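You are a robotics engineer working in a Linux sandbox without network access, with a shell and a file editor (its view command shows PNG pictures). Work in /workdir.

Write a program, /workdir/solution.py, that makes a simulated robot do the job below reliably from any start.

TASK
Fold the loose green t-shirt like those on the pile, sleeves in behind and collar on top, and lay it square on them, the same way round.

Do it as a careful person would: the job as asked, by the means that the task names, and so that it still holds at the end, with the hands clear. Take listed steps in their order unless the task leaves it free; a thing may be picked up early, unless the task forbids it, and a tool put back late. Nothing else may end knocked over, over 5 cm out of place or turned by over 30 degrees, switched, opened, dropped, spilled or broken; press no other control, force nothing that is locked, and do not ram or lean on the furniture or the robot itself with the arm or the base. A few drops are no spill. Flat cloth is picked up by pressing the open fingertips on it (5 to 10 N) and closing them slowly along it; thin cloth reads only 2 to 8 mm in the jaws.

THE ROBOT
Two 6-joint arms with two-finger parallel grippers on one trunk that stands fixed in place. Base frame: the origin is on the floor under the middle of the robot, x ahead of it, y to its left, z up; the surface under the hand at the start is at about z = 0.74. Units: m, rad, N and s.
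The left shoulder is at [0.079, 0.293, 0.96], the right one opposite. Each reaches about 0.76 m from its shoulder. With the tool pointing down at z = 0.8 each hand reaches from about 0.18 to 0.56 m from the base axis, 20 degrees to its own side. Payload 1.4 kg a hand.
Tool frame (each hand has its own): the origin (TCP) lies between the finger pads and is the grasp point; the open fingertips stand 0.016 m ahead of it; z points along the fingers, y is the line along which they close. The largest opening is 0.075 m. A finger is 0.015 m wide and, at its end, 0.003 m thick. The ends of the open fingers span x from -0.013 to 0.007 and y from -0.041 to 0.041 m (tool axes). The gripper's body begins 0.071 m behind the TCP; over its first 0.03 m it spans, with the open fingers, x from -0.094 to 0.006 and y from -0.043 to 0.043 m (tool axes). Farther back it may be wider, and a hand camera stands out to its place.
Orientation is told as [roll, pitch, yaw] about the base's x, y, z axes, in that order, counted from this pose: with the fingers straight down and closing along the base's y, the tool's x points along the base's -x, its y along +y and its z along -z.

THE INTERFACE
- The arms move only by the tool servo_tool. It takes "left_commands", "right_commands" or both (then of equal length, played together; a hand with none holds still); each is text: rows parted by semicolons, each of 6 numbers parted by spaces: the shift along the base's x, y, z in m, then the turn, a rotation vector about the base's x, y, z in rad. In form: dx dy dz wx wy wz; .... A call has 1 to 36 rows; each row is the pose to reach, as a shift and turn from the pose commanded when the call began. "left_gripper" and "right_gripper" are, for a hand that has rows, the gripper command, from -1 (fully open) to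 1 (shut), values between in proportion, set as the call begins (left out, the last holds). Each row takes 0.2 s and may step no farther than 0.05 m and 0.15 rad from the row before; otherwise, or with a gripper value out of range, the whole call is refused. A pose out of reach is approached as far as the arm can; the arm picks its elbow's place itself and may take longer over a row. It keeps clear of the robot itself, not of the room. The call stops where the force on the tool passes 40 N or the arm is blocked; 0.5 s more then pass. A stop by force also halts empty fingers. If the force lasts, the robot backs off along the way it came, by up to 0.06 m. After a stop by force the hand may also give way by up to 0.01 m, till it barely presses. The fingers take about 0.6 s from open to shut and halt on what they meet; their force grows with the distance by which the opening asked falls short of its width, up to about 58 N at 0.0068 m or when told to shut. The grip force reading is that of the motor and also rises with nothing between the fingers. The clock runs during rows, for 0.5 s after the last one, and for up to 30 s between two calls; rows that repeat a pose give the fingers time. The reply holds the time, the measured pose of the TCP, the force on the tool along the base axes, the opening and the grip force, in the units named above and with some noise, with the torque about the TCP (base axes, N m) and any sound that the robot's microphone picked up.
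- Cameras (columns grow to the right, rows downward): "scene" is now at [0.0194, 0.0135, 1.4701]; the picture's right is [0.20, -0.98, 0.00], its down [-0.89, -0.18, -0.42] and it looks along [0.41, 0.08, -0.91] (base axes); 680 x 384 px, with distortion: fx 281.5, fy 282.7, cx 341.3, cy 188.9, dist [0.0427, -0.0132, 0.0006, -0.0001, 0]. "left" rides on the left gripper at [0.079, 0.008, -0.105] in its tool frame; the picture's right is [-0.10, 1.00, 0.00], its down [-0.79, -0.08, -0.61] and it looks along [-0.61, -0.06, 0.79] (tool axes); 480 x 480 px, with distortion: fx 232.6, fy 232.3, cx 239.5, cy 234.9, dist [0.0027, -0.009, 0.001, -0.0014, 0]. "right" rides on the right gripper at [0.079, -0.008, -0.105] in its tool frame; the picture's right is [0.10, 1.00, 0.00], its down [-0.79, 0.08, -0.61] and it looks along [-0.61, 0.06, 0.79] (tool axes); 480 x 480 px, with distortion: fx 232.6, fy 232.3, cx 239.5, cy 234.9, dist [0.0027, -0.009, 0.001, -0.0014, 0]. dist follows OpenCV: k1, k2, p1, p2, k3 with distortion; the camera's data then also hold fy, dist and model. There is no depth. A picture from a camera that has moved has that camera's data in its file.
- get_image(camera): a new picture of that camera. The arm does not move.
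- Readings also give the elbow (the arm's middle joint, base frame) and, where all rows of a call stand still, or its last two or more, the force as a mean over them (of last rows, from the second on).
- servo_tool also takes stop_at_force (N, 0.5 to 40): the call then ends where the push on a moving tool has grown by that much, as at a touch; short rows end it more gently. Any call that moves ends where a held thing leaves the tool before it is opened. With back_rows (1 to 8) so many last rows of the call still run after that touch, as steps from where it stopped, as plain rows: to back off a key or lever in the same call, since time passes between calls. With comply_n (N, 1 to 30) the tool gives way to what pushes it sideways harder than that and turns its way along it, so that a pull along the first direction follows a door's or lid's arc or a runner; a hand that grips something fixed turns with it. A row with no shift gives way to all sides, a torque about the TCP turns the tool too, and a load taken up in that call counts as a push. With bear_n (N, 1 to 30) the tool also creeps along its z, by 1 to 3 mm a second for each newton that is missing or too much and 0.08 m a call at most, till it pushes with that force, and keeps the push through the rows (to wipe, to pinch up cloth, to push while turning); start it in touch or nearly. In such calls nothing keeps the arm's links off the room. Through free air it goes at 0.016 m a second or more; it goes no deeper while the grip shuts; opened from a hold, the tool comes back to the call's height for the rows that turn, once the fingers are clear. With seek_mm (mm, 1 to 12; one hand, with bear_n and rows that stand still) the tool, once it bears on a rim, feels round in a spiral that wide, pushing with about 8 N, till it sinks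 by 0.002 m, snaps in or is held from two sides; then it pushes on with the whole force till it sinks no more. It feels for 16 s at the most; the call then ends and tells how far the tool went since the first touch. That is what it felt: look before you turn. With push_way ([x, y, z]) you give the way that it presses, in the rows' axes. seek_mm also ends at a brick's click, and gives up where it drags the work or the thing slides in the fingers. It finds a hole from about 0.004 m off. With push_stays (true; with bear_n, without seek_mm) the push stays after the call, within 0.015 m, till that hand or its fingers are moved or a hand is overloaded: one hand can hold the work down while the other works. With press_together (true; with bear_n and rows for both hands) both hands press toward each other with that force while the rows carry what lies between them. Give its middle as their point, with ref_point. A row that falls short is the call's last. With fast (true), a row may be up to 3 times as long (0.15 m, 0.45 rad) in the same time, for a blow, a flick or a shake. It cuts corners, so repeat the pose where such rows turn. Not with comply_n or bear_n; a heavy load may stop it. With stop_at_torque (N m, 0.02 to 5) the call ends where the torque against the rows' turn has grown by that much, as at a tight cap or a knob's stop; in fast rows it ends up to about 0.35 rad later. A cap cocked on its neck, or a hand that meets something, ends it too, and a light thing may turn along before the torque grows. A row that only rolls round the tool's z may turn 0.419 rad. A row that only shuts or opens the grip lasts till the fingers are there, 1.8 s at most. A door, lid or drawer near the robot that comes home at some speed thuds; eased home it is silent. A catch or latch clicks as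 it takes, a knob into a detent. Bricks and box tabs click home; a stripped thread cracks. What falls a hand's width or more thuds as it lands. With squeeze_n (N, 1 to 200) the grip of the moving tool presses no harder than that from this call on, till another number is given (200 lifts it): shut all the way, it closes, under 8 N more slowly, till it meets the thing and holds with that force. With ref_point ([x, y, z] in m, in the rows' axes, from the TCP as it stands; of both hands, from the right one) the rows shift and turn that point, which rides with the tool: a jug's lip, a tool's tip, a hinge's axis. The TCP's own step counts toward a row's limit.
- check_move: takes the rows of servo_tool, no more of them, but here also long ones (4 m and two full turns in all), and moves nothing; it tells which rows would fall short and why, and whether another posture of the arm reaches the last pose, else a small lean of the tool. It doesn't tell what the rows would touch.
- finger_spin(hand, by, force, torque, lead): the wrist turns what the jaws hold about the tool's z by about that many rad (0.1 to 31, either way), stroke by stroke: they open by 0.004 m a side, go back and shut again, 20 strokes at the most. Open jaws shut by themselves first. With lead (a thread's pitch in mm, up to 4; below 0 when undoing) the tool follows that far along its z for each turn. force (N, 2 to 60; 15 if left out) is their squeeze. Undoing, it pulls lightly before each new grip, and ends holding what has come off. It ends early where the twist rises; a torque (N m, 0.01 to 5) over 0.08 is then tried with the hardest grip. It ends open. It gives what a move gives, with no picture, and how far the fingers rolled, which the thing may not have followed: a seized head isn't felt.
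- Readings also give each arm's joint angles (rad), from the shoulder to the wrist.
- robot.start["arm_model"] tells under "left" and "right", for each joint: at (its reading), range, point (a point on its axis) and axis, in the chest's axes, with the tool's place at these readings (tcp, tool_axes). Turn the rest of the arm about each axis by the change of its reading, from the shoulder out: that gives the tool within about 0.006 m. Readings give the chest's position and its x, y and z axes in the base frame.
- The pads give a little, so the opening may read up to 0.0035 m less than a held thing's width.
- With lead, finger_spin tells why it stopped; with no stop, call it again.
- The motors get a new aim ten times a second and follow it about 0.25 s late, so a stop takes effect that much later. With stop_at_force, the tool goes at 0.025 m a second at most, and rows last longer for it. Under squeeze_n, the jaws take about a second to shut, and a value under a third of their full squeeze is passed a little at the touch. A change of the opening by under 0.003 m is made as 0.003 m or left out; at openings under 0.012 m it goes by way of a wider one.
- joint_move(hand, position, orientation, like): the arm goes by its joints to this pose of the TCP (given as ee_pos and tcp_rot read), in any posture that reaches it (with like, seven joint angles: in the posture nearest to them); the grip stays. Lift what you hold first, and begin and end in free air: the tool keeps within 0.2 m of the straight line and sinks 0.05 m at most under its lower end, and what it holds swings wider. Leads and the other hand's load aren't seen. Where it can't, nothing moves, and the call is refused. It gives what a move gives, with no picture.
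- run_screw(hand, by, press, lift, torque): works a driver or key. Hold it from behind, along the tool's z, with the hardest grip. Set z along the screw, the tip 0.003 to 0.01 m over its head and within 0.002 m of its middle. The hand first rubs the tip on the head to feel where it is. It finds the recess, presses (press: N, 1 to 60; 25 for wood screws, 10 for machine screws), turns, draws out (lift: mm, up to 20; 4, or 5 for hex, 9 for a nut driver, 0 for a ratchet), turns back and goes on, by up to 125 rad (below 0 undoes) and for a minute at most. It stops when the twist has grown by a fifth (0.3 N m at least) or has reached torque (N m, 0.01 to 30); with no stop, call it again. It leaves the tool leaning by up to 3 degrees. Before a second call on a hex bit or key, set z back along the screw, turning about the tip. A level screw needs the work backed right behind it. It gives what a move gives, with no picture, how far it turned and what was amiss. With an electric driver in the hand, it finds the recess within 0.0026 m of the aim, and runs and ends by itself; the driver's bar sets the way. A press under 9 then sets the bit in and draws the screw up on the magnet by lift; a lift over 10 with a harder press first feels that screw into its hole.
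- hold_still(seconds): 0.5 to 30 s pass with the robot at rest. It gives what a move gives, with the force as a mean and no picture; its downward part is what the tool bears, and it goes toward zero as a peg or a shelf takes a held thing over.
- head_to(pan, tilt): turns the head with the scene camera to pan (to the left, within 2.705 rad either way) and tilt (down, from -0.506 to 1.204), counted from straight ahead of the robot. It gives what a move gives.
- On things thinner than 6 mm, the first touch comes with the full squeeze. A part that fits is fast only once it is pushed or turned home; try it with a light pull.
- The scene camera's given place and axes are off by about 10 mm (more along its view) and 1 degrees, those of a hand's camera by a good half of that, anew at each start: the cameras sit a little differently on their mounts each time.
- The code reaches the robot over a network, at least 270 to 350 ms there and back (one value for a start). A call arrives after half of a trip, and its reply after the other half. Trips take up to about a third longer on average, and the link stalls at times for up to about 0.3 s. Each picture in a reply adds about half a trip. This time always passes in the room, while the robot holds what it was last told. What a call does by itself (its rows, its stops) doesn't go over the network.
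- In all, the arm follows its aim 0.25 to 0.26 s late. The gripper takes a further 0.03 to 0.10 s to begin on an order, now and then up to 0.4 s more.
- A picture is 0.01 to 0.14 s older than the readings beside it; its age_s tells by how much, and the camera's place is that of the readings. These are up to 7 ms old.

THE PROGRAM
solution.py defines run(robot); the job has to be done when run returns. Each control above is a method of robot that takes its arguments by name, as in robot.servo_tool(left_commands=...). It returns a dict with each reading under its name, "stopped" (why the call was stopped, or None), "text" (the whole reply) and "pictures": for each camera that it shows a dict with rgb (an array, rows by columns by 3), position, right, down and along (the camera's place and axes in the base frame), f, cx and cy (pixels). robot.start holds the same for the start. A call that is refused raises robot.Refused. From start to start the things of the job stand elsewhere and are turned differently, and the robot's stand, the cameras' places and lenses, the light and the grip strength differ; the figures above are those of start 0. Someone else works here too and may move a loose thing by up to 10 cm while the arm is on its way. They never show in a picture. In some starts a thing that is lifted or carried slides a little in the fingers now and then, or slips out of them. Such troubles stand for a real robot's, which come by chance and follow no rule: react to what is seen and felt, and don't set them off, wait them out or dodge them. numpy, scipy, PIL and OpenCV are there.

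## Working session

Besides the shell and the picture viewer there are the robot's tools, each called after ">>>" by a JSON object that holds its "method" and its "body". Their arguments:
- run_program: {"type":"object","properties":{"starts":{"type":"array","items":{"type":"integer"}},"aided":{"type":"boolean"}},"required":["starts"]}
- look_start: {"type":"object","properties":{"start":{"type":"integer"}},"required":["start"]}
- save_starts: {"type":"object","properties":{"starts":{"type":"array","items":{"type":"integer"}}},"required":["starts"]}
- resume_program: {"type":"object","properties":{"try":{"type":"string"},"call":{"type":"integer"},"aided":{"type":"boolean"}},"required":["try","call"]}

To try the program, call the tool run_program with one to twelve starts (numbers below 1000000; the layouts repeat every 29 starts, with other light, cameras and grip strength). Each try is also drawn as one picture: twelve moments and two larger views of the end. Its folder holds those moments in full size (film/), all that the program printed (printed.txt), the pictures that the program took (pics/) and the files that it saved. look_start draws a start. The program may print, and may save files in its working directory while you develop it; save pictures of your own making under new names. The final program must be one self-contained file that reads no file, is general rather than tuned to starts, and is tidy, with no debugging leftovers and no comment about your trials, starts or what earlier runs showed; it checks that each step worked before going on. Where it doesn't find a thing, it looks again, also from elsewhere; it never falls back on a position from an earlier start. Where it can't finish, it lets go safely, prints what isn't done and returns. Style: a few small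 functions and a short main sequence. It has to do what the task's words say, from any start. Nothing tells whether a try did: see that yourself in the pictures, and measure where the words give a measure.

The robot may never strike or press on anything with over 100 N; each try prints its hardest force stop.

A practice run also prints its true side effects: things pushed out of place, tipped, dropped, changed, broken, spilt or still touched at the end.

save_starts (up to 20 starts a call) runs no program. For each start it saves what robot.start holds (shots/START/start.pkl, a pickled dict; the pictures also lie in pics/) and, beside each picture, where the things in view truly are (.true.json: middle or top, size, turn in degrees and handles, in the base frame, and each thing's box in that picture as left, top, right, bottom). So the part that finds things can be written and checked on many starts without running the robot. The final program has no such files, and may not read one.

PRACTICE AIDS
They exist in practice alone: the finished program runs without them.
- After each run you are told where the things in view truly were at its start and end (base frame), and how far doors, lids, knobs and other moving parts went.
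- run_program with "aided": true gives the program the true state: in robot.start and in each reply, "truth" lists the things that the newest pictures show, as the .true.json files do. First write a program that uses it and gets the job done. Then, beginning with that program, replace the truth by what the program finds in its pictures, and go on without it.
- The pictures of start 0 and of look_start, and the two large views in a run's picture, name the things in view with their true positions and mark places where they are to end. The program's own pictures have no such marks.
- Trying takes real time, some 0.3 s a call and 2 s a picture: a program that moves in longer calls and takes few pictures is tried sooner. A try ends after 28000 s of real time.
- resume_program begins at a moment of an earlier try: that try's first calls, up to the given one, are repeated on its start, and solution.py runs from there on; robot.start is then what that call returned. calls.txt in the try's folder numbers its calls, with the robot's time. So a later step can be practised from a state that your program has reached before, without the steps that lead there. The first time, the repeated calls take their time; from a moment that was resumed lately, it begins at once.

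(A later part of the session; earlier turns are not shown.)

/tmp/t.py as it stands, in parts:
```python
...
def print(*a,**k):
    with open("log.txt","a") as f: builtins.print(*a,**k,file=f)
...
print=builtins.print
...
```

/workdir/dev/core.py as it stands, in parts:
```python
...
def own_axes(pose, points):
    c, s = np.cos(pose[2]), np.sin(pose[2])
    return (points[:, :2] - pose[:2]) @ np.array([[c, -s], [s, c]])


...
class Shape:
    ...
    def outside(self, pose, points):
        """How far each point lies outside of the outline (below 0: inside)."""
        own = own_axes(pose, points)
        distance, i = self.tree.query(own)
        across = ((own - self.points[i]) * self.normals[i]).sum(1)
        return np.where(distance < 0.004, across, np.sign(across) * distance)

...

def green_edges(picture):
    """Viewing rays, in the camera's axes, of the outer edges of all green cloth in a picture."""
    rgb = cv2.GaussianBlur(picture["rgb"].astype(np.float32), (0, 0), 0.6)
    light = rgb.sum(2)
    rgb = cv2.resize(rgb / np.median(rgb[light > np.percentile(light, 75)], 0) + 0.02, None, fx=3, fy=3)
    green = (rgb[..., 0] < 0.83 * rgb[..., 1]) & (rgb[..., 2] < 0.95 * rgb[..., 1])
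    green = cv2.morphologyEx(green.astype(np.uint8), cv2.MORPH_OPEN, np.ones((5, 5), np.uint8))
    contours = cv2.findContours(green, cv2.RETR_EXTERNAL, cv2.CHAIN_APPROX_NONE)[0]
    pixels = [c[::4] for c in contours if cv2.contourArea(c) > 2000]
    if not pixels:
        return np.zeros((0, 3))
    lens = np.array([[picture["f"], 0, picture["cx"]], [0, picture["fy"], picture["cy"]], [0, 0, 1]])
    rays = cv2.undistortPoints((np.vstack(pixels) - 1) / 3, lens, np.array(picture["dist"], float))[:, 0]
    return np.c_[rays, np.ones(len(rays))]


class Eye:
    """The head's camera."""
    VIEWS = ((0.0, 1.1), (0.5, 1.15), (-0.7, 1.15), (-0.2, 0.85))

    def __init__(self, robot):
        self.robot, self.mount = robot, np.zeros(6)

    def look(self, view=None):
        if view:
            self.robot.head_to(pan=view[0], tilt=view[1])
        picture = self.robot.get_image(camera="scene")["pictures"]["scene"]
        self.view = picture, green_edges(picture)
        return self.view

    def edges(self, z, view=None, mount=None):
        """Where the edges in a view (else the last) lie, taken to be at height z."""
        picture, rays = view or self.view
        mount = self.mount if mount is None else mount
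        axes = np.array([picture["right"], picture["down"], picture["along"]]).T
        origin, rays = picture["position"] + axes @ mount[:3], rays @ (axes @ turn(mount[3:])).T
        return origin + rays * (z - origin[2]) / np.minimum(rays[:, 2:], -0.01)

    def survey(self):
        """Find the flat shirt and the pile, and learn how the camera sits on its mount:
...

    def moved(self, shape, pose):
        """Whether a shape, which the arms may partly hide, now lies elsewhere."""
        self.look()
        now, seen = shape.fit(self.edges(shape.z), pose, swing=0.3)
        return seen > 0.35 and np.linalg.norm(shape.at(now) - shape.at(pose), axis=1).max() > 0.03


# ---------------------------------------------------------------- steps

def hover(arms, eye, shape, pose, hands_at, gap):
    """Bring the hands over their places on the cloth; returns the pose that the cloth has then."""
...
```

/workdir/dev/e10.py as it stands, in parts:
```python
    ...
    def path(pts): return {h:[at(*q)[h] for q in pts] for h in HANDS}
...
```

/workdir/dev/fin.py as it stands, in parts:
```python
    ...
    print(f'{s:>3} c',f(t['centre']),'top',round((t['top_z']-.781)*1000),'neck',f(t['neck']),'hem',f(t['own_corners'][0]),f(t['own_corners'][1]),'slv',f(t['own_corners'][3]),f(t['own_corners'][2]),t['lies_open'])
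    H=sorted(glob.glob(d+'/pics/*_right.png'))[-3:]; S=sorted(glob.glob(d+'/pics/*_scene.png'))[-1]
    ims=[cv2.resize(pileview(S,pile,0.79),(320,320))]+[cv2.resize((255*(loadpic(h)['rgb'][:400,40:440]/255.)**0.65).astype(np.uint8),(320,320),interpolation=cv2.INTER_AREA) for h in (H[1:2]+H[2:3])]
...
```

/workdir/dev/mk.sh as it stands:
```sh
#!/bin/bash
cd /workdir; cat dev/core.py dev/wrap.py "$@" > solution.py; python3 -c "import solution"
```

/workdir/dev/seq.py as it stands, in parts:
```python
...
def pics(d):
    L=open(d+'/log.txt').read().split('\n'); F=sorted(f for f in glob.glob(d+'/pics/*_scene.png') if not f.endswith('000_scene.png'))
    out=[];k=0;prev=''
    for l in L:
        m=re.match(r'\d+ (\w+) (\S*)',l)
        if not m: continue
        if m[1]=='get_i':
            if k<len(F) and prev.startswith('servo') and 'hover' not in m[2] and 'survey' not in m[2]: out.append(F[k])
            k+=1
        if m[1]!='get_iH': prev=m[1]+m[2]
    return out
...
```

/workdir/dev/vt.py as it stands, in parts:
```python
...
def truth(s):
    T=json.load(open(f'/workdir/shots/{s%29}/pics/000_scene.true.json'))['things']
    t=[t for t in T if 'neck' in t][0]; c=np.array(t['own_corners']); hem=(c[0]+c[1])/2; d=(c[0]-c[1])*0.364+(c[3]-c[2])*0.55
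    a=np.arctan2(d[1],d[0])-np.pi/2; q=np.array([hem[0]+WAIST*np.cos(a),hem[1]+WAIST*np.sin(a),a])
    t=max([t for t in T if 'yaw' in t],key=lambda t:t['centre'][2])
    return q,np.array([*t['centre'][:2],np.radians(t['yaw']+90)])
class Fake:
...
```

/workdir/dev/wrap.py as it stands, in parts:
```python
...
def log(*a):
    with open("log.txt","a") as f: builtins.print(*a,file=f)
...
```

View /workdir/dev/m1.png

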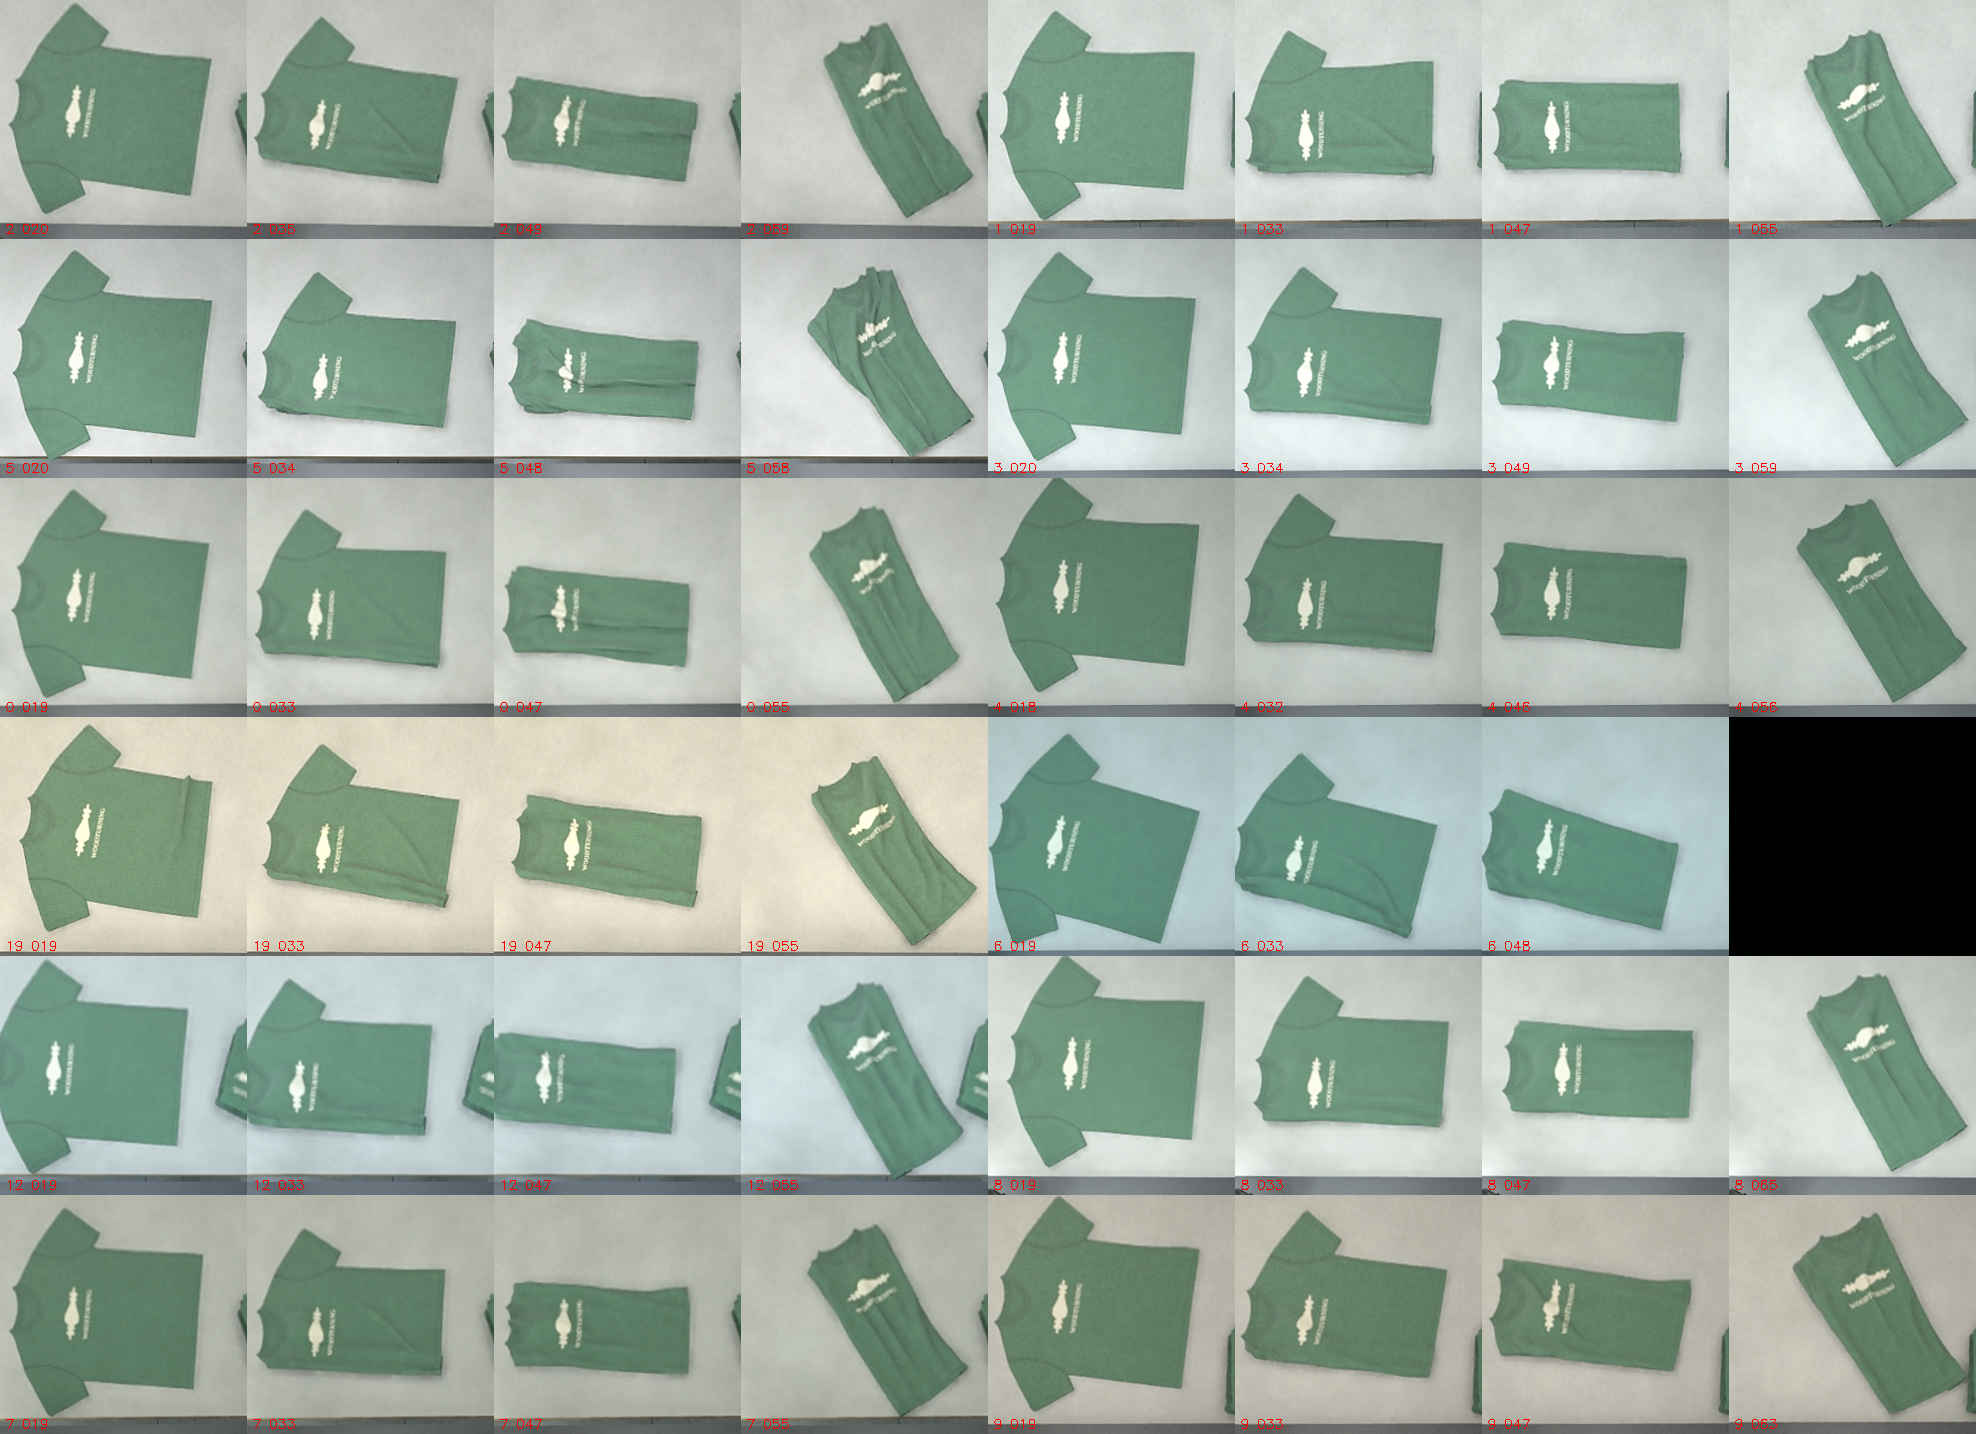

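View /workdir/dev/m.png

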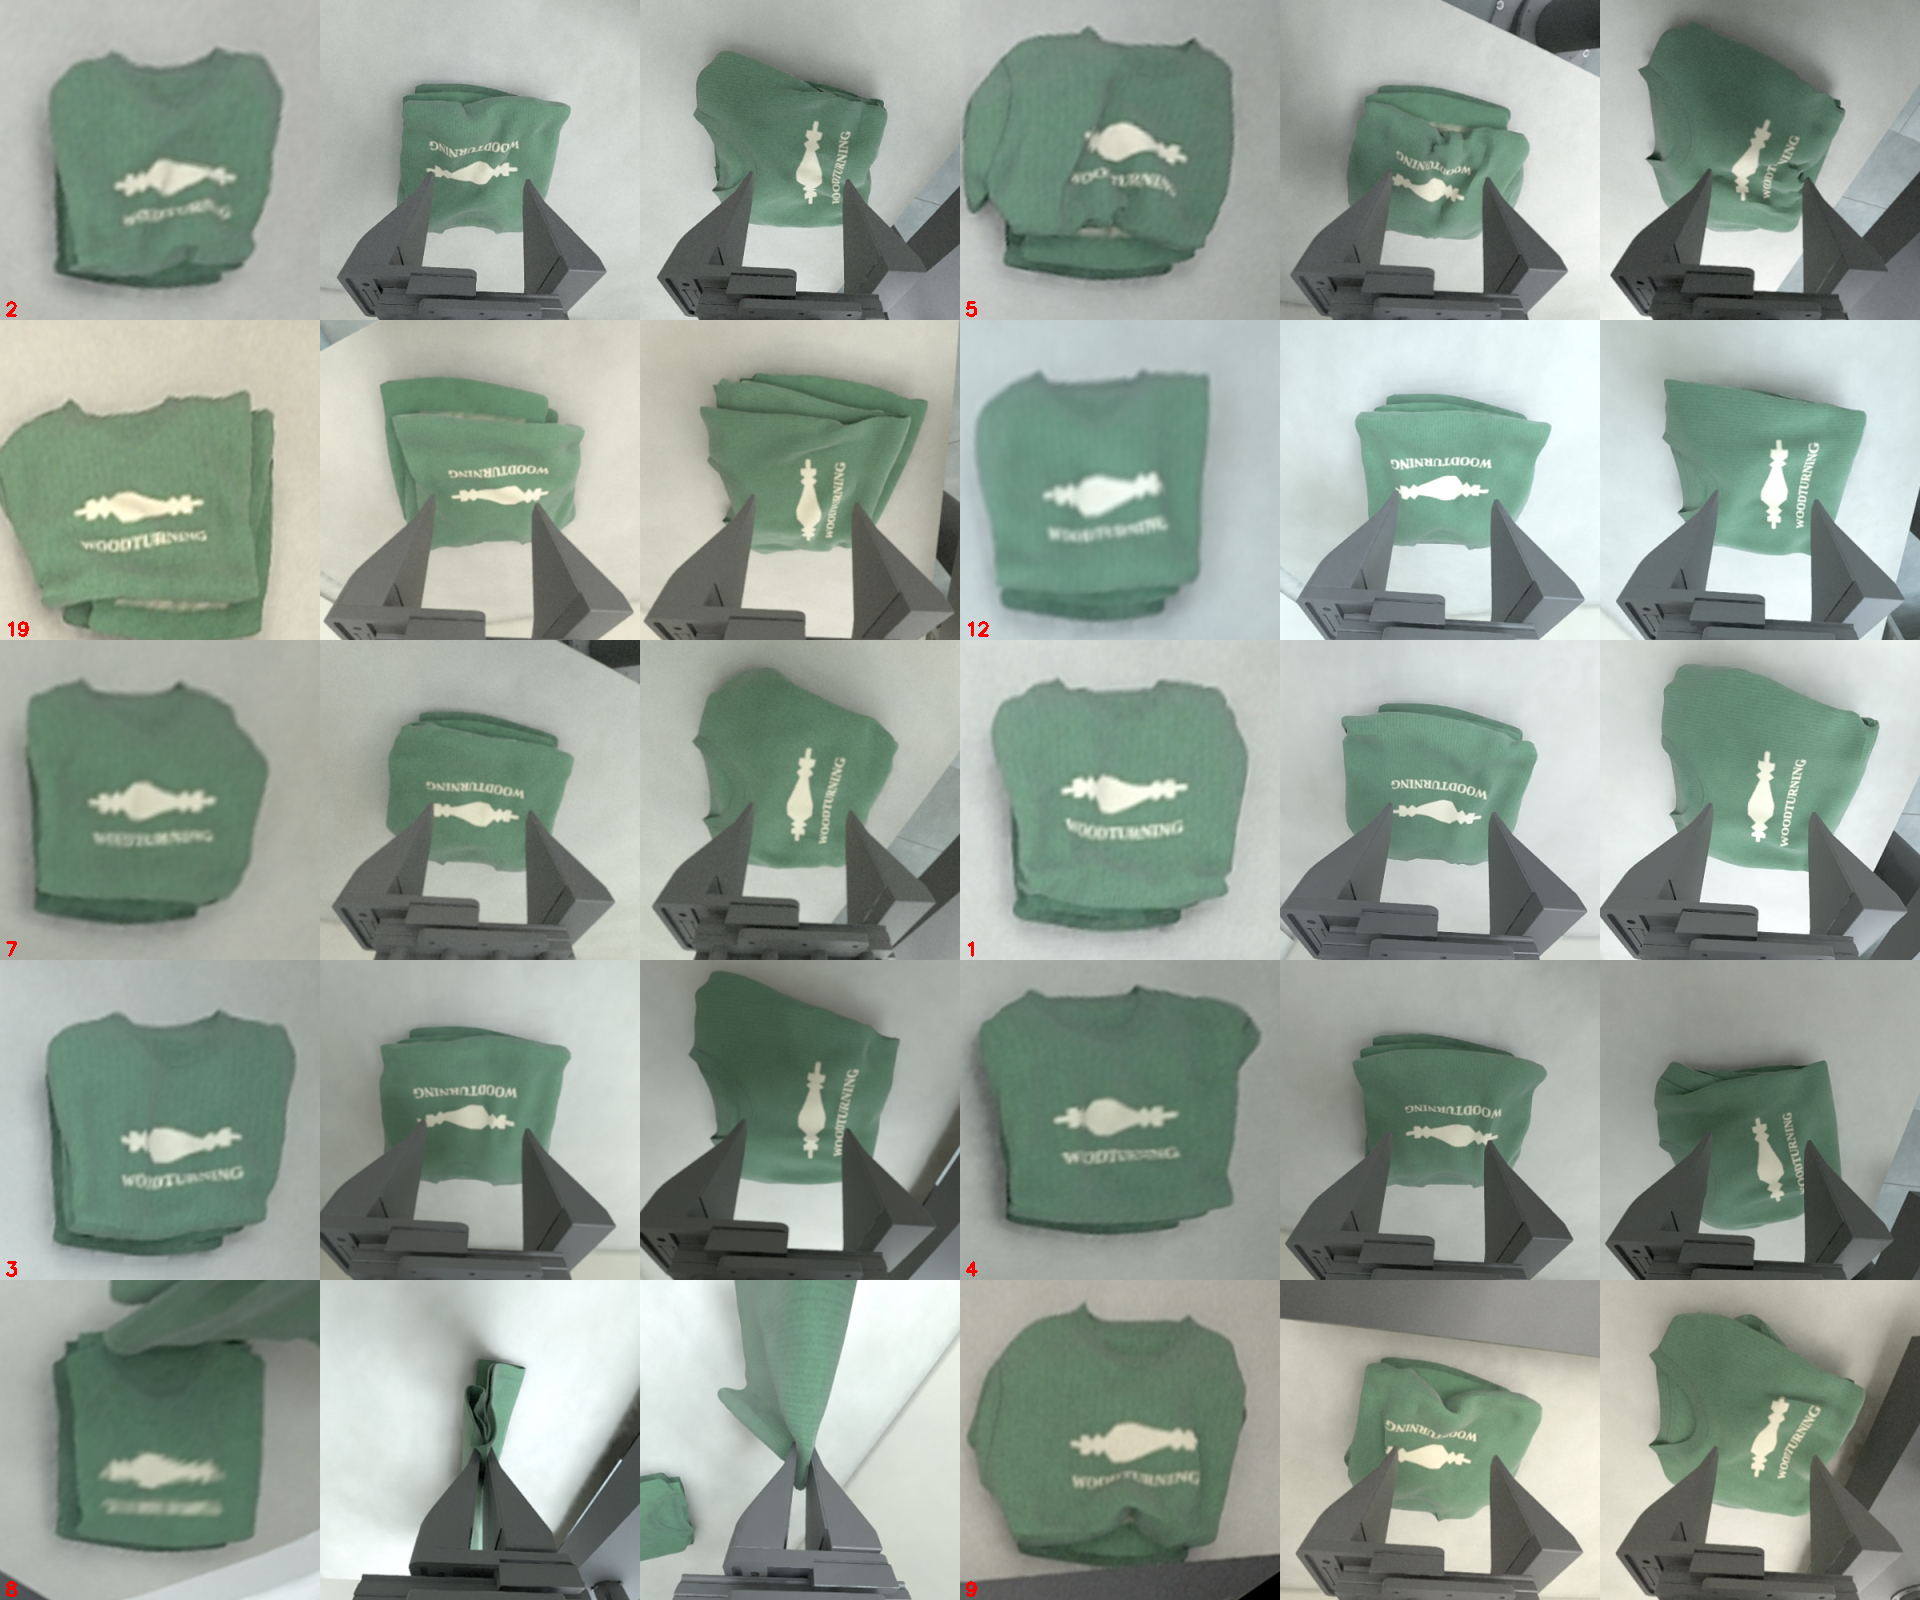

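```bash
cd /workdir; cat > dev/hand.py <<'E'
"""hand.py run idx(list) starts...: hand camera pictures number idx"""
import sys,glob,cv2,numpy as np
run=int(sys.argv[1]); idx=[int(i) for i in sys.argv[2].split(',')]; T=[]
for s in sys.argv[3:]:
    F=sorted(f for f in glob.glob(f'/workdir/runs/{run:03d}_start{s}/pics/*.png') if 'scene' not in f and '/000_' not in f)
    for i in idx:
        im=cv2.imread(F[i]) if i<len(F) else np.zeros((480,480,3),np.uint8); im=(255*(im[:380,50:430]/255.)**0.6).astype(np.uint8); im=cv2.resize(im,(320,320),interpolation=cv2.INTER_AREA)
        cv2.putText(im,s+' '+(F[i].split('/')[-1][:5] if i<len(F) else ''),(5,20),0,0.6,(0,0,255),2); T.append(im)
while len(T)%6: T.append(T[0]*0)
cv2.imwrite('/workdir/dev/m.png',np.vstack([np.hstack(T[i:i+6]) for i in range(0,len(T),6)]))
E
python3 dev/hand.py 20 0,1,2,3,4,5 0 5 9 4; for s in 2 5 0 19 12 7 1 3 4 8 9; do echo -n "$s "; grep -B0 -A1 "get_i fold_onto_pile t" runs/020_start$s/log.txt | tail -1 | python3 -c "
import sys,ast,numpy as np; sys.path.insert(0,'dev'); import core,vt
t=ast.literal_eval(sys.stdin.read()[9:]); p=vt.truth($s)[1]; o=lambda q:'(%4.0f %4.0f %3.0f)'%tuple(np.r_[core.own_axes(p,np.array([q]))[0],q[2]-0.781]*1000)
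print('c',o(t['centre']),'neck',o(t['neck']),'hem',o(t['own_corners'][0]),o(t['own_corners'][1]),'slv',o(t['own_corners'][3]),o(t['own_corners'][2]))"; done
```

```text
2 c ( 107    8 155) neck ( 101    3  51) hem ( 108   45  39) ( 112  -97  12) slv (  86    3 122) (  92    6  82)
5 c ( 119   -2 137) neck ( 140  -37  18) hem ( 106   84  20) ( 104 -106  19) slv (  93  111  58) ( 119  -44  77)
0 c ( 112  -12 152) neck ( 125  -18  36) hem (  88   76  21) (  94 -119  38) slv ( 113   27  96) ( 117  -47  70)
19 c ( 213  163 134) neck ( 246  165  18) hem ( 183  223 -19) ( 253   44  53) slv ( 202  177  55) ( 210  154  71)
12 c ( 117   -4 154) neck ( 129   -2  42) hem ( 116   39  18) ( 125  -61  31) slv ( 101   22  98) (  90  -10  94)
7 c ( 117  -13 145) neck ( 130  -19  26) hem ( 122   55  10) ( 109 -129  51) slv ( 111   -9 101) ( 113  -63  65)
1 c ( 115  -10 153) neck ( 129  -14  31) hem ( 116   42  35) ( 106  -88  57) slv ( 122   11  80) ( 115  -52  71)
3 c ( 108    0 162) neck ( 109   -2  50) hem ( 123   67  44) ( 105 -124  23) slv (  87   24 121) (  95  -12  90)
4 c ( 121   16 157) neck ( 162   19  44) hem ( 123   80  33) ( 121 -102  46) slv (  98   24 113) ( 125  -20  75)
8 c ( 118  -12 145) neck ( 133  -21  26) hem ( 105   47  19) ( 105 -134  49) slv ( 119    9  74) ( 106  -57  73)
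9 c ( 103   14 149) neck ( 123  -19  24) hem ( 118   44  58) (  75 -102  26) slv (  81  115  61) (  84   -2  91)
```

View /workdir/dev/m.png

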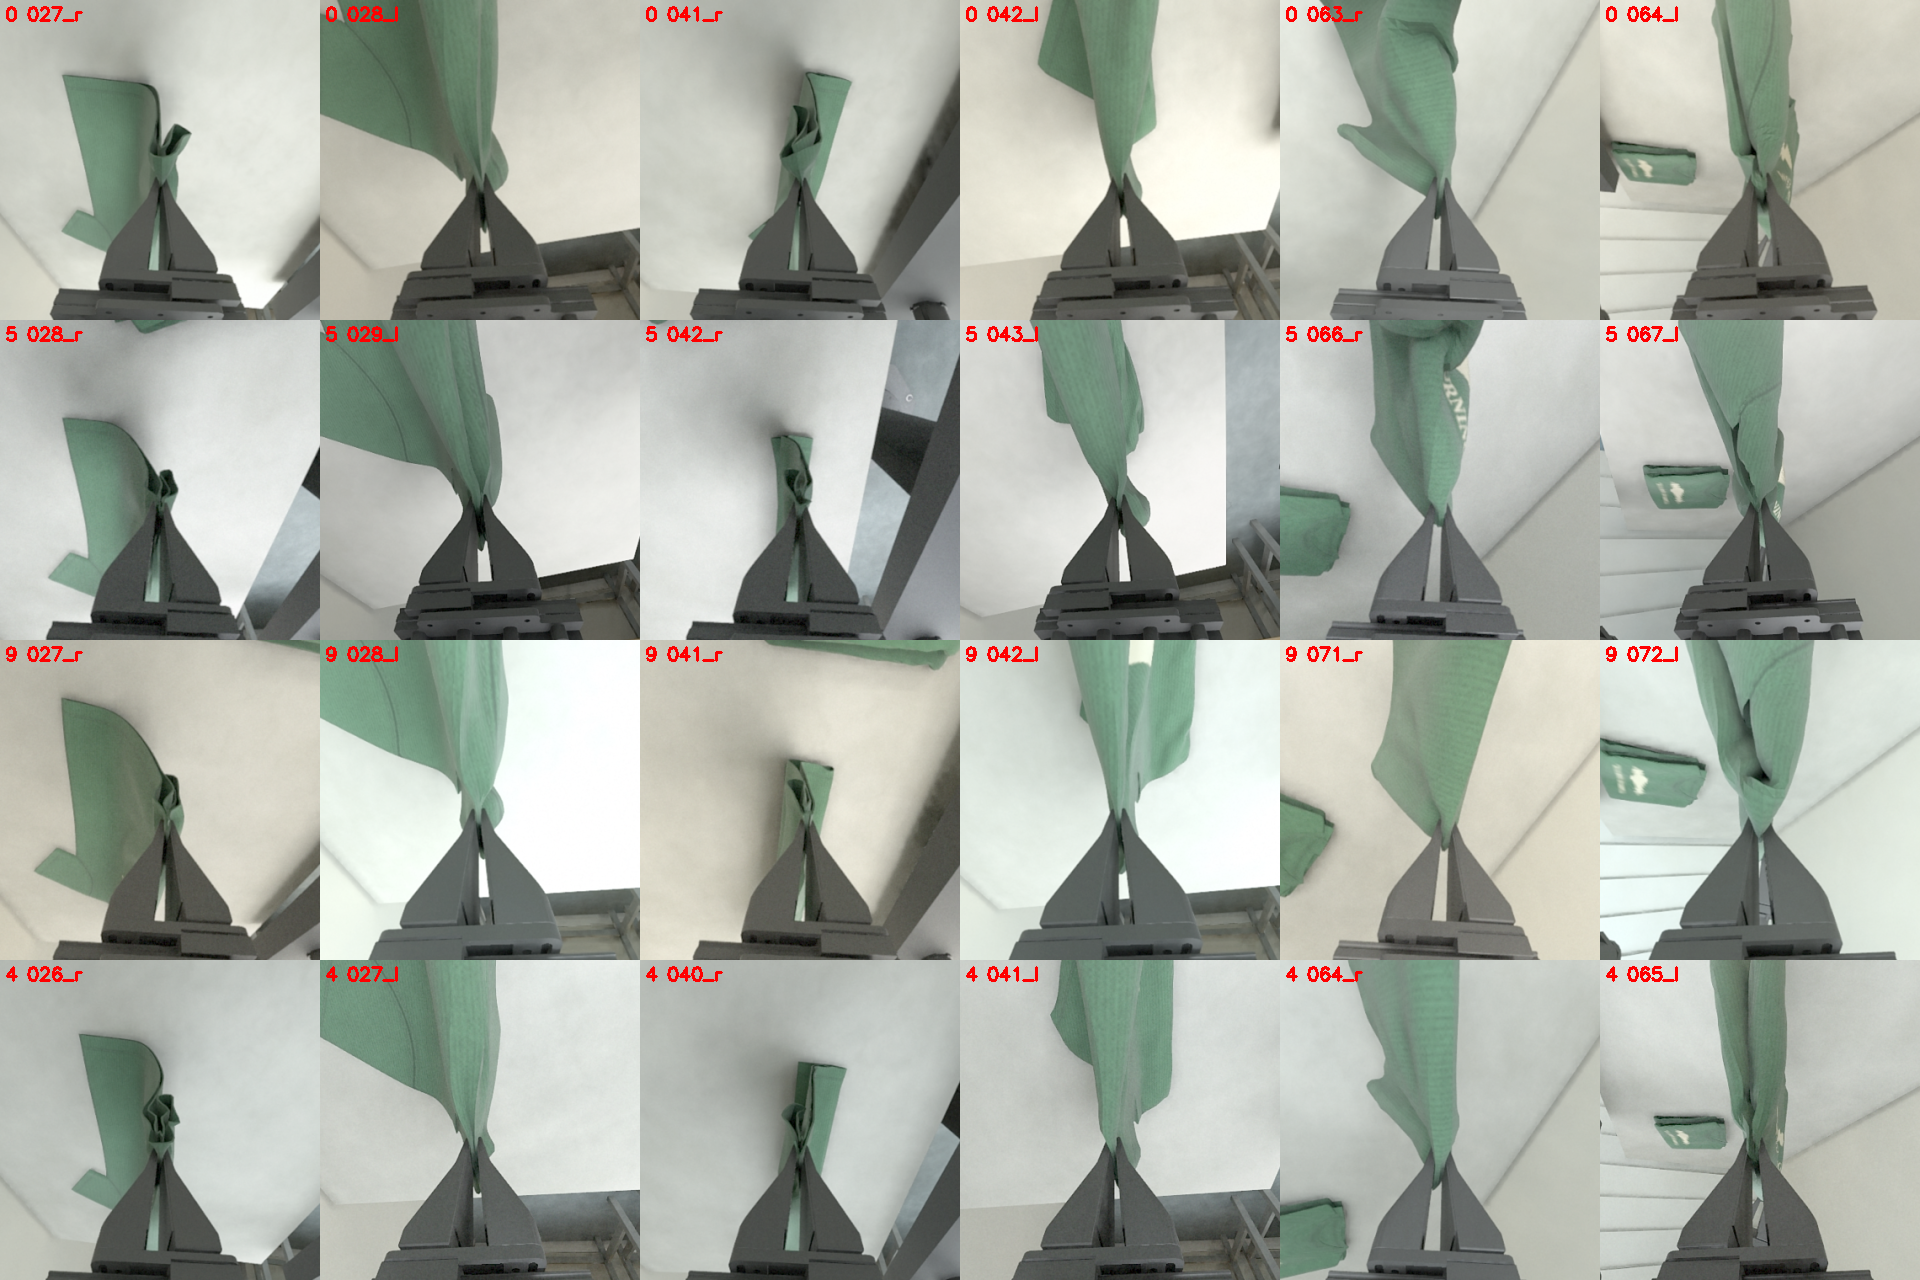

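```bash
cd /workdir; cat > dev/trk.py <<'E'
"""trk.py run starts: true corners in the fitted pose's axes after every step"""
import sys,re,ast,numpy as np; sys.path.insert(0,'/workdir/dev'); import core
for s in sys.argv[2:]:
    L=open(f'/workdir/runs/{int(sys.argv[1]):03d}_start{s}/log.txt').read().split('\n'); out=[]
    for i,l in enumerate(L):
        if re.match(r'\d+ get_i (find|look_at|fold_\w+/find) ',l) and 'servo' in L[i-1] and L[i+2].startswith('   fit'):
            t=ast.literal_eval(L[i+1][9:]); m=re.match(r"   fit \['(\w+)'\] \[\s*(\S+)\s+(\S+)\s*\] (\S+) seen (\S+)",L[i+2])
            p=np.array([float(m[2]),float(m[3]),np.radians(float(m[4]))]); o=lambda q:'%4.0f %4.0f'%tuple(core.own_axes(p,np.array([q]))[0]*1000)
            c=t['own_corners']; print(f"{s:>3} {m[1][:5]:5} {p[0]:.3f} {p[1]:.3f} {m[4]:>5} {m[5]:4} top {(t['top_z']-.74)*1000:2.0f} neck {o(t['neck'])} | hem {o(c[0])} | {o(c[1])} | slv {o(c[3])} | {o(c[2])}")
E
python3 dev/trk.py 20 2 5 0 19 12 7 1 3 4 6 8 9
```

```text
  2 FLAT  0.478 0.147  83.5 0.75 top  7 neck  235    5 | hem -241  185 | -249 -176 | slv  138  275 |  131 -266
  2 HALF_ 0.428 0.147  81.5 0.91 top 24 neck  240   -0 | hem -235   39 | -242 -177 | slv  142  -20 |  143 -274
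  2 STRIP 0.430 0.149  83.3 0.88 top 26 neck  238  -12 | hem -233   45 | -242  -48 | slv  138  -25 |  139   27
  2 STRIP 0.471 0.037  31.2 0.68 top 33 neck  212  -31 | hem -245   45 | -249  -54 | slv  112  -36 |  119   16
  5 FLAT  0.464 0.127  84.3 0.77 top  7 neck  235    5 | hem -239  183 | -248 -177 | slv  138  273 |  131 -266
  5 HALF_ 0.411 0.136  83.3 0.64 top 31 neck  231   17 | hem -241   40 | -245 -181 | slv  149  -10 |  139 -260
  5 STRIP 0.422 0.137  85.4 0.78 top 31 neck  222  -14 | hem -239   51 | -242  -48 | slv  148   -4 |  145   12
  5 STRIP 0.452 0.030  36.3 0.59 top 30 neck  222  -54 | hem -228   44 | -244  -43 | slv  153   32 |  155   -9
  0 FLAT  0.470 0.130  82.2 1.0  top  6 neck  235    3 | hem -246  183 | -248 -180 | slv  139  275 |  138 -271
  0 HALF_ 0.421 0.149  85.1 0.9  top 27 neck  229    6 | hem -249   95 | -246 -187 | slv  122  -28 |  143 -272
  0 STRIP 0.425 0.139  84.2 0.79 top 27 neck  240    0 | hem -241   95 | -227  -35 | slv  130  -24 |  171   25
  0 STRIP 0.461 0.040  27.6 0.82 top 23 neck  232   -6 | hem -250   78 | -230  -46 | slv  126  -26 |  169   17
 19 FLAT  0.492 0.116  79.7 0.86 top 20 neck  237    1 | hem -245  172 | -217 -190 | slv  143  273 |  139 -273
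 19 HALF_ 0.444 0.137  81.5 0.83 top 28 neck  228    6 | hem -256   71 | -246 -186 | slv  115  -41 |  145 -271
 19 STRIP 0.450 0.125  79.4 0.72 top 30 neck  234   18 | hem -251   66 | -229  -72 | slv  125  -30 |  159   34
 19 STRIP 0.448 0.028  35.7 0.74 top 26 neck  241    1 | hem -231   47 | -214  -74 | slv  134  -32 |  170   23
 12 FLAT  0.479 0.167  86.2 0.99 top  7 neck  235    1 | hem -243  181 | -249 -180 | slv  139  272 |  136 -271
 12 HALF_ 0.425 0.176  85.8 0.9  top 24 neck  230    3 | hem -249   51 | -247 -186 | slv  128  -28 |  142 -275
 12 STRIP 0.439 0.176  84.3 0.81 top 24 neck  229   -4 | hem -249   55 | -235  -73 | slv  126  -19 |  152   36
 12 STRIP 0.457 0.029  28.5 0.79 top 24 neck  232   -7 | hem -245   56 | -224  -77 | slv  130  -17 |  157   35
  7 FLAT  0.480 0.133  85.7 0.96 top  7 neck  236    2 | hem -243  182 | -248 -180 | slv  141  273 |  136 -271
  7 HALF_ 0.431 0.143  85.6 0.86 top 29 neck  230   15 | hem -250   50 | -243 -183 | slv  127  -29 |  148 -265
  7 STRIP 0.440 0.132  84.9 0.79 top 29 neck  239    8 | hem -237   50 | -227  -71 | slv  136  -19 |  167    7
  7 STRIP 0.458 0.028  30.2 0.81 top 28 neck  244    4 | hem -231   48 | -222  -67 | slv  143  -16 |  170   10
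  1 FLAT  0.484 0.138  87.1 0.65 top  7 neck  232   10 | hem -235  186 | -250 -173 | slv  136  275 |  128 -259
  1 HALF_ 0.437 0.151  88.0 0.7  top 27 neck  227   24 | hem -251   63 | -242 -185 | slv  121  -23 |  147 -255
  1 STRIP 0.457 0.151  90.2 0.68 top 21 neck  226   12 | hem -249   86 | -239  -34 | slv  120  -12 |  162    7
  1 STRIP 0.440 0.029  26.6 0.8  top 27 neck  238    5 | hem -231   48 | -216  -52 | slv  132  -15 |  175   -0
  3 FLAT  0.481 0.142  85.2 0.71 top  7 neck  234    4 | hem -238  182 | -249 -177 | slv  138  272 |  127 -266
  3 HALF_ 0.429 0.141  83.7 0.91 top 24 neck  238    0 | hem -238   48 | -241 -184 | slv  142  -29 |  143 -274
  3 STRIP 0.444 0.150  82.4 0.78 top 26 neck  227   -4 | hem -246   46 | -243  -79 | slv  128  -18 |  135   38
  3 STRIP 0.458 0.024  28.9 0.77 top 27 neck  224  -11 | hem -241   40 | -238  -78 | slv  122  -16 |  134   35
  4 FLAT  0.492 0.133  85.1 0.72 top  7 neck  233    8 | hem -241  186 | -251 -175 | slv  134  274 |  127 -262
  4 HALF_ 0.443 0.134  85.0 0.83 top 23 neck  233   13 | hem -241   51 | -244 -176 | slv  133  -27 |  141 -263
  4 STRIP 0.461 0.139  81.8 0.68 top 22 neck  226   16 | hem -248   46 | -239  -78 | slv  125   -8 |  144   33
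  4 STRIP 0.452 0.023  29.8 0.83 top 22 neck  236    8 | hem -240   49 | -227  -78 | slv  136   -3 |  155   29
  6 FLAT  0.441 0.124  74.9 0.89 top  7 neck  236    1 | hem -232  183 | -247 -179 | slv  137  272 |  140 -274
  6 HALF_ 0.393 0.155  74.5 0.83 top 34 neck  221   12 | hem -252   82 | -248 -194 | slv  129   -8 |  145 -268
  6 STRIP 0.424 0.139  73.2 0.58 top 23 neck  230   12 | hem -251   96 | -229  -20 | slv  138   29 |  169   33
  8 FLAT  0.486 0.133  86.6 0.72 top  7 neck  232    7 | hem -243  185 | -252 -176 | slv  136  275 |  128 -265
  8 HALF_ 0.427 0.140  85.5 0.7  top 26 neck  227    9 | hem -248   28 | -248 -187 | slv  134  -28 |  139 -266
  8 STRIP 0.456 0.123  86.9 0.54 top 22 neck  240   -0 | hem -233   49 | -234  -64 | slv  145  -10 |  159   11
  8 STRIP 0.458 0.029  27.8 0.76 top 23 neck  242    0 | hem -232   46 | -229  -75 | slv  148  -15 |  162   11
  9 FLAT  0.483 0.139  84.0 0.71 top  8 neck  232    5 | hem -241  183 | -251 -175 | slv  135  273 |  128 -265
  9 HALF_ 0.430 0.136  81.8 0.94 top 32 neck  238   -2 | hem -231   29 | -243 -185 | slv  157  -20 |  140 -276
  9 STRIP 0.463 0.135  82.6 0.55 top 27 neck  235  -16 | hem -222   57 | -246  -65 | slv  156    7 |  134   31
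  9 STRIP 0.459 0.027  27.4 0.66 top 25 neck  233  -19 | hem -215   25 | -247  -78 | slv  158   34 |  134   42
```

```bash
cd /workdir; python3 - <<'E'
s=open('dev/core.py').read()
old=s[s.index('def green_edges('):s.index('class Eye:')]
new='''def green_patches(picture):
    """The outlines of all green cloth in a picture, in thirds of a pixel."""
    rgb = cv2.GaussianBlur(picture["rgb"].astype(np.float32), (0, 0), 0.6)
    light = rgb.sum(2)
    rgb = cv2.resize(rgb / np.median(rgb[light > np.percentile(light, 75)], 0) + 0.02, None, fx=3, fy=3)
    green = (rgb[..., 0] < 0.83 * rgb[..., 1]) & (rgb[..., 2] < 0.95 * rgb[..., 1])
    green = cv2.morphologyEx(green.astype(np.uint8), cv2.MORPH_OPEN, np.ones((5, 5), np.uint8))
    return [c for c in cv2.findContours(green, cv2.RETR_EXTERNAL, cv2.CHAIN_APPROX_NONE)[0] if cv2.contourArea(c) > 2000]


def green_edges(picture):
    """Viewing rays, in the camera's axes, of the outer edges of all green cloth in a picture."""
    pixels = [c[::4] for c in green_patches(picture)]
    if not pixels:
        return np.zeros((0, 3))
    lens = np.array([[picture["f"], 0, picture["cx"]], [0, picture["fy"], picture["cy"]], [0, 0, 1]])
    rays = cv2.undistortPoints((np.vstack(pixels) - 1) / 3, lens, np.array(picture["dist"], float))[:, 0]
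    return np.c_[rays, np.ones(len(rays))]


'''
s=s.replace(old,new)
old=s[s.index('    def moved(self'):s.index('# ---------------------------------------------------------------- steps')]
new='''    def moved(self, shape, pose):
        """Whether green now shows beside a shape where there was none: the arms can only hide it."""
        before = self.edges(shape.z)
        self.look()
        now = self.edges(shape.z)
        now = now[abs(shape.outside(pose, now) - 0.06) < 0.05]
        return np.sum(cKDTree(before).query(now)[0] > 0.012) > 25


'''
s=s.replace(old,new)
open('dev/core.py','w').write(s)
E
cat > dev/mt.py <<'E'
import sys,glob,re; sys.path.insert(0,'/workdir/dev')
from core import *; import core
from vt import Fake
for d in sorted(glob.glob('/workdir/runs/02[0]_start*')):
    L=open(d+'/log.txt').read().split('\n'); F=sorted(f for f in glob.glob(d+'/pics/*_scene.png') if not f.endswith('000_scene.png'))
    e=Eye(Fake(F[:5])); e.survey(); k=-1; out=[]; last=None
    for i,l in enumerate(L):
        m=re.match(r'\d+ get_i (\S*)',l)
        if m:
            k+=1
            if m[1].endswith('moved'):
                g=re.match(r"   fit \['(\w+)'\]",L[i+2])[1]; shape=getattr(core,g); pose=poses[g]
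                e.robot=Fake([F[k-1],F[k]]); e.look(); before=e.edges(shape.z); e.look(); now=e.edges(shape.z)
                r=[]
                for dx,dy in ((0,0),(0.02,0),(0,0.02),(-0.02,0),(0,-0.02)):
                    n=now+[dx,dy,0]; n=n[abs(shape.outside(pose,n)-0.06)<0.05]; r.append(int(np.sum(cKDTree(before).query(n)[0]>0.012)))
                out.append(r)
        m=re.match(r"   fit \['(\w+)'\] \[\s*(\S+)\s+(\S+)\s*\] (\S+)",l)
        if m and 'moved' not in L[i-2]: poses={**globals().get('poses',{}),m[1]:np.array([float(m[2]),float(m[3]),np.radians(float(m[4]))])}
    print(d[-8:],out)
E
python3 dev/mt.py; grep -v truth runs/020_start19/log.txt | grep -A8 "get_i fold_onto_pile t" | cut -c1-220;  grep -v truth runs/020_start8/log.txt | tail -6| cut -c1-220; grep -v truth runs/020_start0/log.txt | tail -5| cut -c1-220
```

```text
0_start0 [[0, 126, 94, 119, 18], [0, 75, 115, 109, 70], [0, 60, 48, 125, 79], [0, 76, 28, 123, 19], [0, 19, 66, 40, 78]]
0_start1 [[0, 116, 95, 111, 0], [0, 17, 108, 110, 35], [0, 24, 70, 128, 54], [0, 82, 18, 129, 46], [0, 36, 98, 21, 96]]
_start12 [[0, 107, 93, 101, 0], [0, 30, 74, 94, 53], [0, 51, 58, 109, 49], [0, 67, 0, 106, 22], [11, 44, 110, 84, 89]]
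_start19 [[0, 131, 103, 121, 10], [0, 80, 118, 117, 59], [0, 60, 31, 94, 84], [0, 81, 19, 134, 31], [0, 47, 60, 34, 70]]
0_start2 [[0, 94, 88, 106, 0], [4, 17, 83, 91, 36], [9, 77, 103, 109, 39], [9, 82, 48, 110, 14], [8, 14, 125, 84, 83]]
0_start3 [[0, 144, 109, 130, 42], [0, 21, 82, 123, 58], [0, 79, 90, 142, 41], [0, 89, 0, 140, 34], [0, 36, 103, 67, 103]]
0_start4 [[0, 146, 110, 130, 41], [0, 22, 79, 123, 68], [0, 1, 74, 142, 46], [0, 89, 10, 140, 34], [0, 43, 66, 8, 97]]
0_start5 [[0, 110, 83, 105, 48], [0, 20, 95, 114, 38], [0, 3, 18, 127, 78], [0, 84, 2, 122, 42], [22, 57, 80, 75, 106]]
0_start6 [[0, 144, 178, 152, 40], [0, 132, 145, 127, 41], [0, 69, 23, 136, 101], [0, 132, 32, 141, 52], [0, 133, 32, 140, 50], [0, 134, 34, 141, 50]]
0_start7 [[0, 89, 92, 90, 3], [0, 24, 86, 89, 52], [0, 25, 30, 101, 43], [0, 64, 17, 101, 3], [0, 43, 82, 7, 76]]
0_start8 [[0, 132, 96, 113, 5], [0, 19, 69, 110, 38], [0, 52, 11, 45, 56], [0, 81, 36, 125, 0], [0, 34, 59, 4, 86]]
0_start9 [[0, 158, 177, 158, 80], [0, 20, 140, 117, 39], [0, 85, 141, 129, 49], [0, 78, 83, 108, 28], [65, 115, 198, 130, 193]]
58 get_i fold_onto_pile t=None 
59 servo fold_onto_pile t=132.5  | l n32 [ 0.324 -0.309  0.806] e[ 3 -4  3] w[-1  0  1] F[-0.2, 0.6, 0.3] gap 0.0039 | r n32 [ 0.267 -0.457  0.807] e[3 1 4] w[ 0 -1  0] F[1.0, 0.1, -0.9] gap 0.0054
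60 servo fold_onto_pile t=133.8  | l n1 [ 0.322 -0.307  0.806] e[-2  2  0] w[1 0 0] F[-3.6, 3.7, 0.0] gap 0.0268 | r n1 [ 0.266 -0.457  0.806] e[-2  0 -1] w[0 0 0] F[1.4, -1.0, -0.6] gap 0.0264
61 servo withdraw t=139.8  | l n26 [0.27  0.549 0.919] e[ 0 -1 -2] w[ 0 -1 -1] F[-1.8, -3.2, -0.4] gap 0.0268 | r n26 [ 0.252 -0.622  0.951] e[ 2 -2  1] w[ 0 -1 -1] F[1.4, -2.1, 0.8] gap 0.0264
62 get_i  t=None 
63 servo pat t=148.3  | r n36 [ 0.404 -0.423  0.833] e[-1  0 -3] w[0 0 0] F[-0.1, -0.3, -2.0] gap 0.0604
64 servo inspect t=150.6  | r n7 [ 0.378 -0.414  0.931] e[ 1 -2  1] w[0 0 0] F[-1.4, 1.1, -1.8] gap 0.0744
65 get_iH inspect/snap t=None 
66 servo inspect t=155.0  | r n16 [ 0.309 -0.386  0.9  ] e[-2  2  0] w[ 0  1 -1] F[1.9, 0.4, 0.0] gap 0.0744
66 servo fold_onto_pile t=134.9  | l n17 [ 0.451 -0.281  1.027] e[-3  4 -1] w[1 1 0] F[-2.3, 3.8, -1.6] gap 0.0064 | r n17 [ 0.535 -0.424  1.031] e[0 2 2] w[1 0 0] F[3.0, -0.6, 1.8] gap 0.0083
67 get_i fold_onto_pile t=None 
68 servo fold_onto_pile t=140.9  | l n22 [ 0.289 -0.39   0.817] e[ 9 -6 13] w[-2 -2  1] F[0.0, 1.3, 3.8] gap 0.0064 | r n22 [ 0.363 -0.526  0.803] e[2 0 0] w[ 0 -1  0] F[1.6, -1.5, 0.1] gap 0.0083
69 servo fold_onto_pile t=142.2  | l n1 [ 0.286 -0.392  0.816] e[-3 -2 -1] w[-1  0 -1] F[0.7, -2.5, 3.3] gap 0.0266 | r n1 [ 0.362 -0.526  0.803] e[-1  0  0] w[0 0 0] F[-0.6, 0.8, -1.6] gap 0.0262
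70 servo withdraw t=144.3  | l n25 [ 0.274 -0.259  0.859] e[  -3 -798  -68] w[-11 -61 -84] F[-0.3, -3.2, -0.1] gap 0.0262 | r n25 [ 0.339 -0.535  0.881] e[ 90  83 -69] w[  6   4 -12] F[2.6, -1.8, -0.3] gap 0.0262
      >> left hand out of reach, approached as far as the arm can: row 6 (row 6: the arm would meet the robot's body; short by 0.032 m and 0.07 rad)
58 get_i fold_onto_pile t=None 
59 servo fold_onto_pile t=126.4  | l n24 [ 0.183 -0.34   0.808] e[ 5 -5  5] w[-1 -1  1] F[0.7, 0.4, 2.9] gap 0.0074 | r n24 [ 0.195 -0.498  0.803] e[4 0 0] w[ 0 -1  0] F[0.7, 0.8, 1.1] gap 0.0048
60 servo fold_onto_pile t=132.2  | l n1 [ 0.179 -0.34   0.81 ] e[-4  0  1] w[ 0  1 -1] F[-0.8, 3.1, 2.7] gap 0.0263 | r n1 [ 0.193 -0.498  0.802] e[-2  0 -1] w[0 1 0] F[-0.6, 1.2, 0.7] gap 0.0266
61 servo withdraw t=133.7  | l n26 [ 0.178 -0.332  0.819] e[ -84 -870 -110] w[ -65  -38 -111] F[1.3, -2.7, -1.1] gap 0.0266 | r n26 [ 0.192 -0.495  0.842] e[ -58  123 -108] w[  8   4 -40] F[-0.3, 0.8, -1.3] gap 0.0266
      >> left hand out of reach, approached as far as the arm can: row 3 (row 3: the arm would meet the robot's body; short by 0.018 m and 0.105 rad)
```

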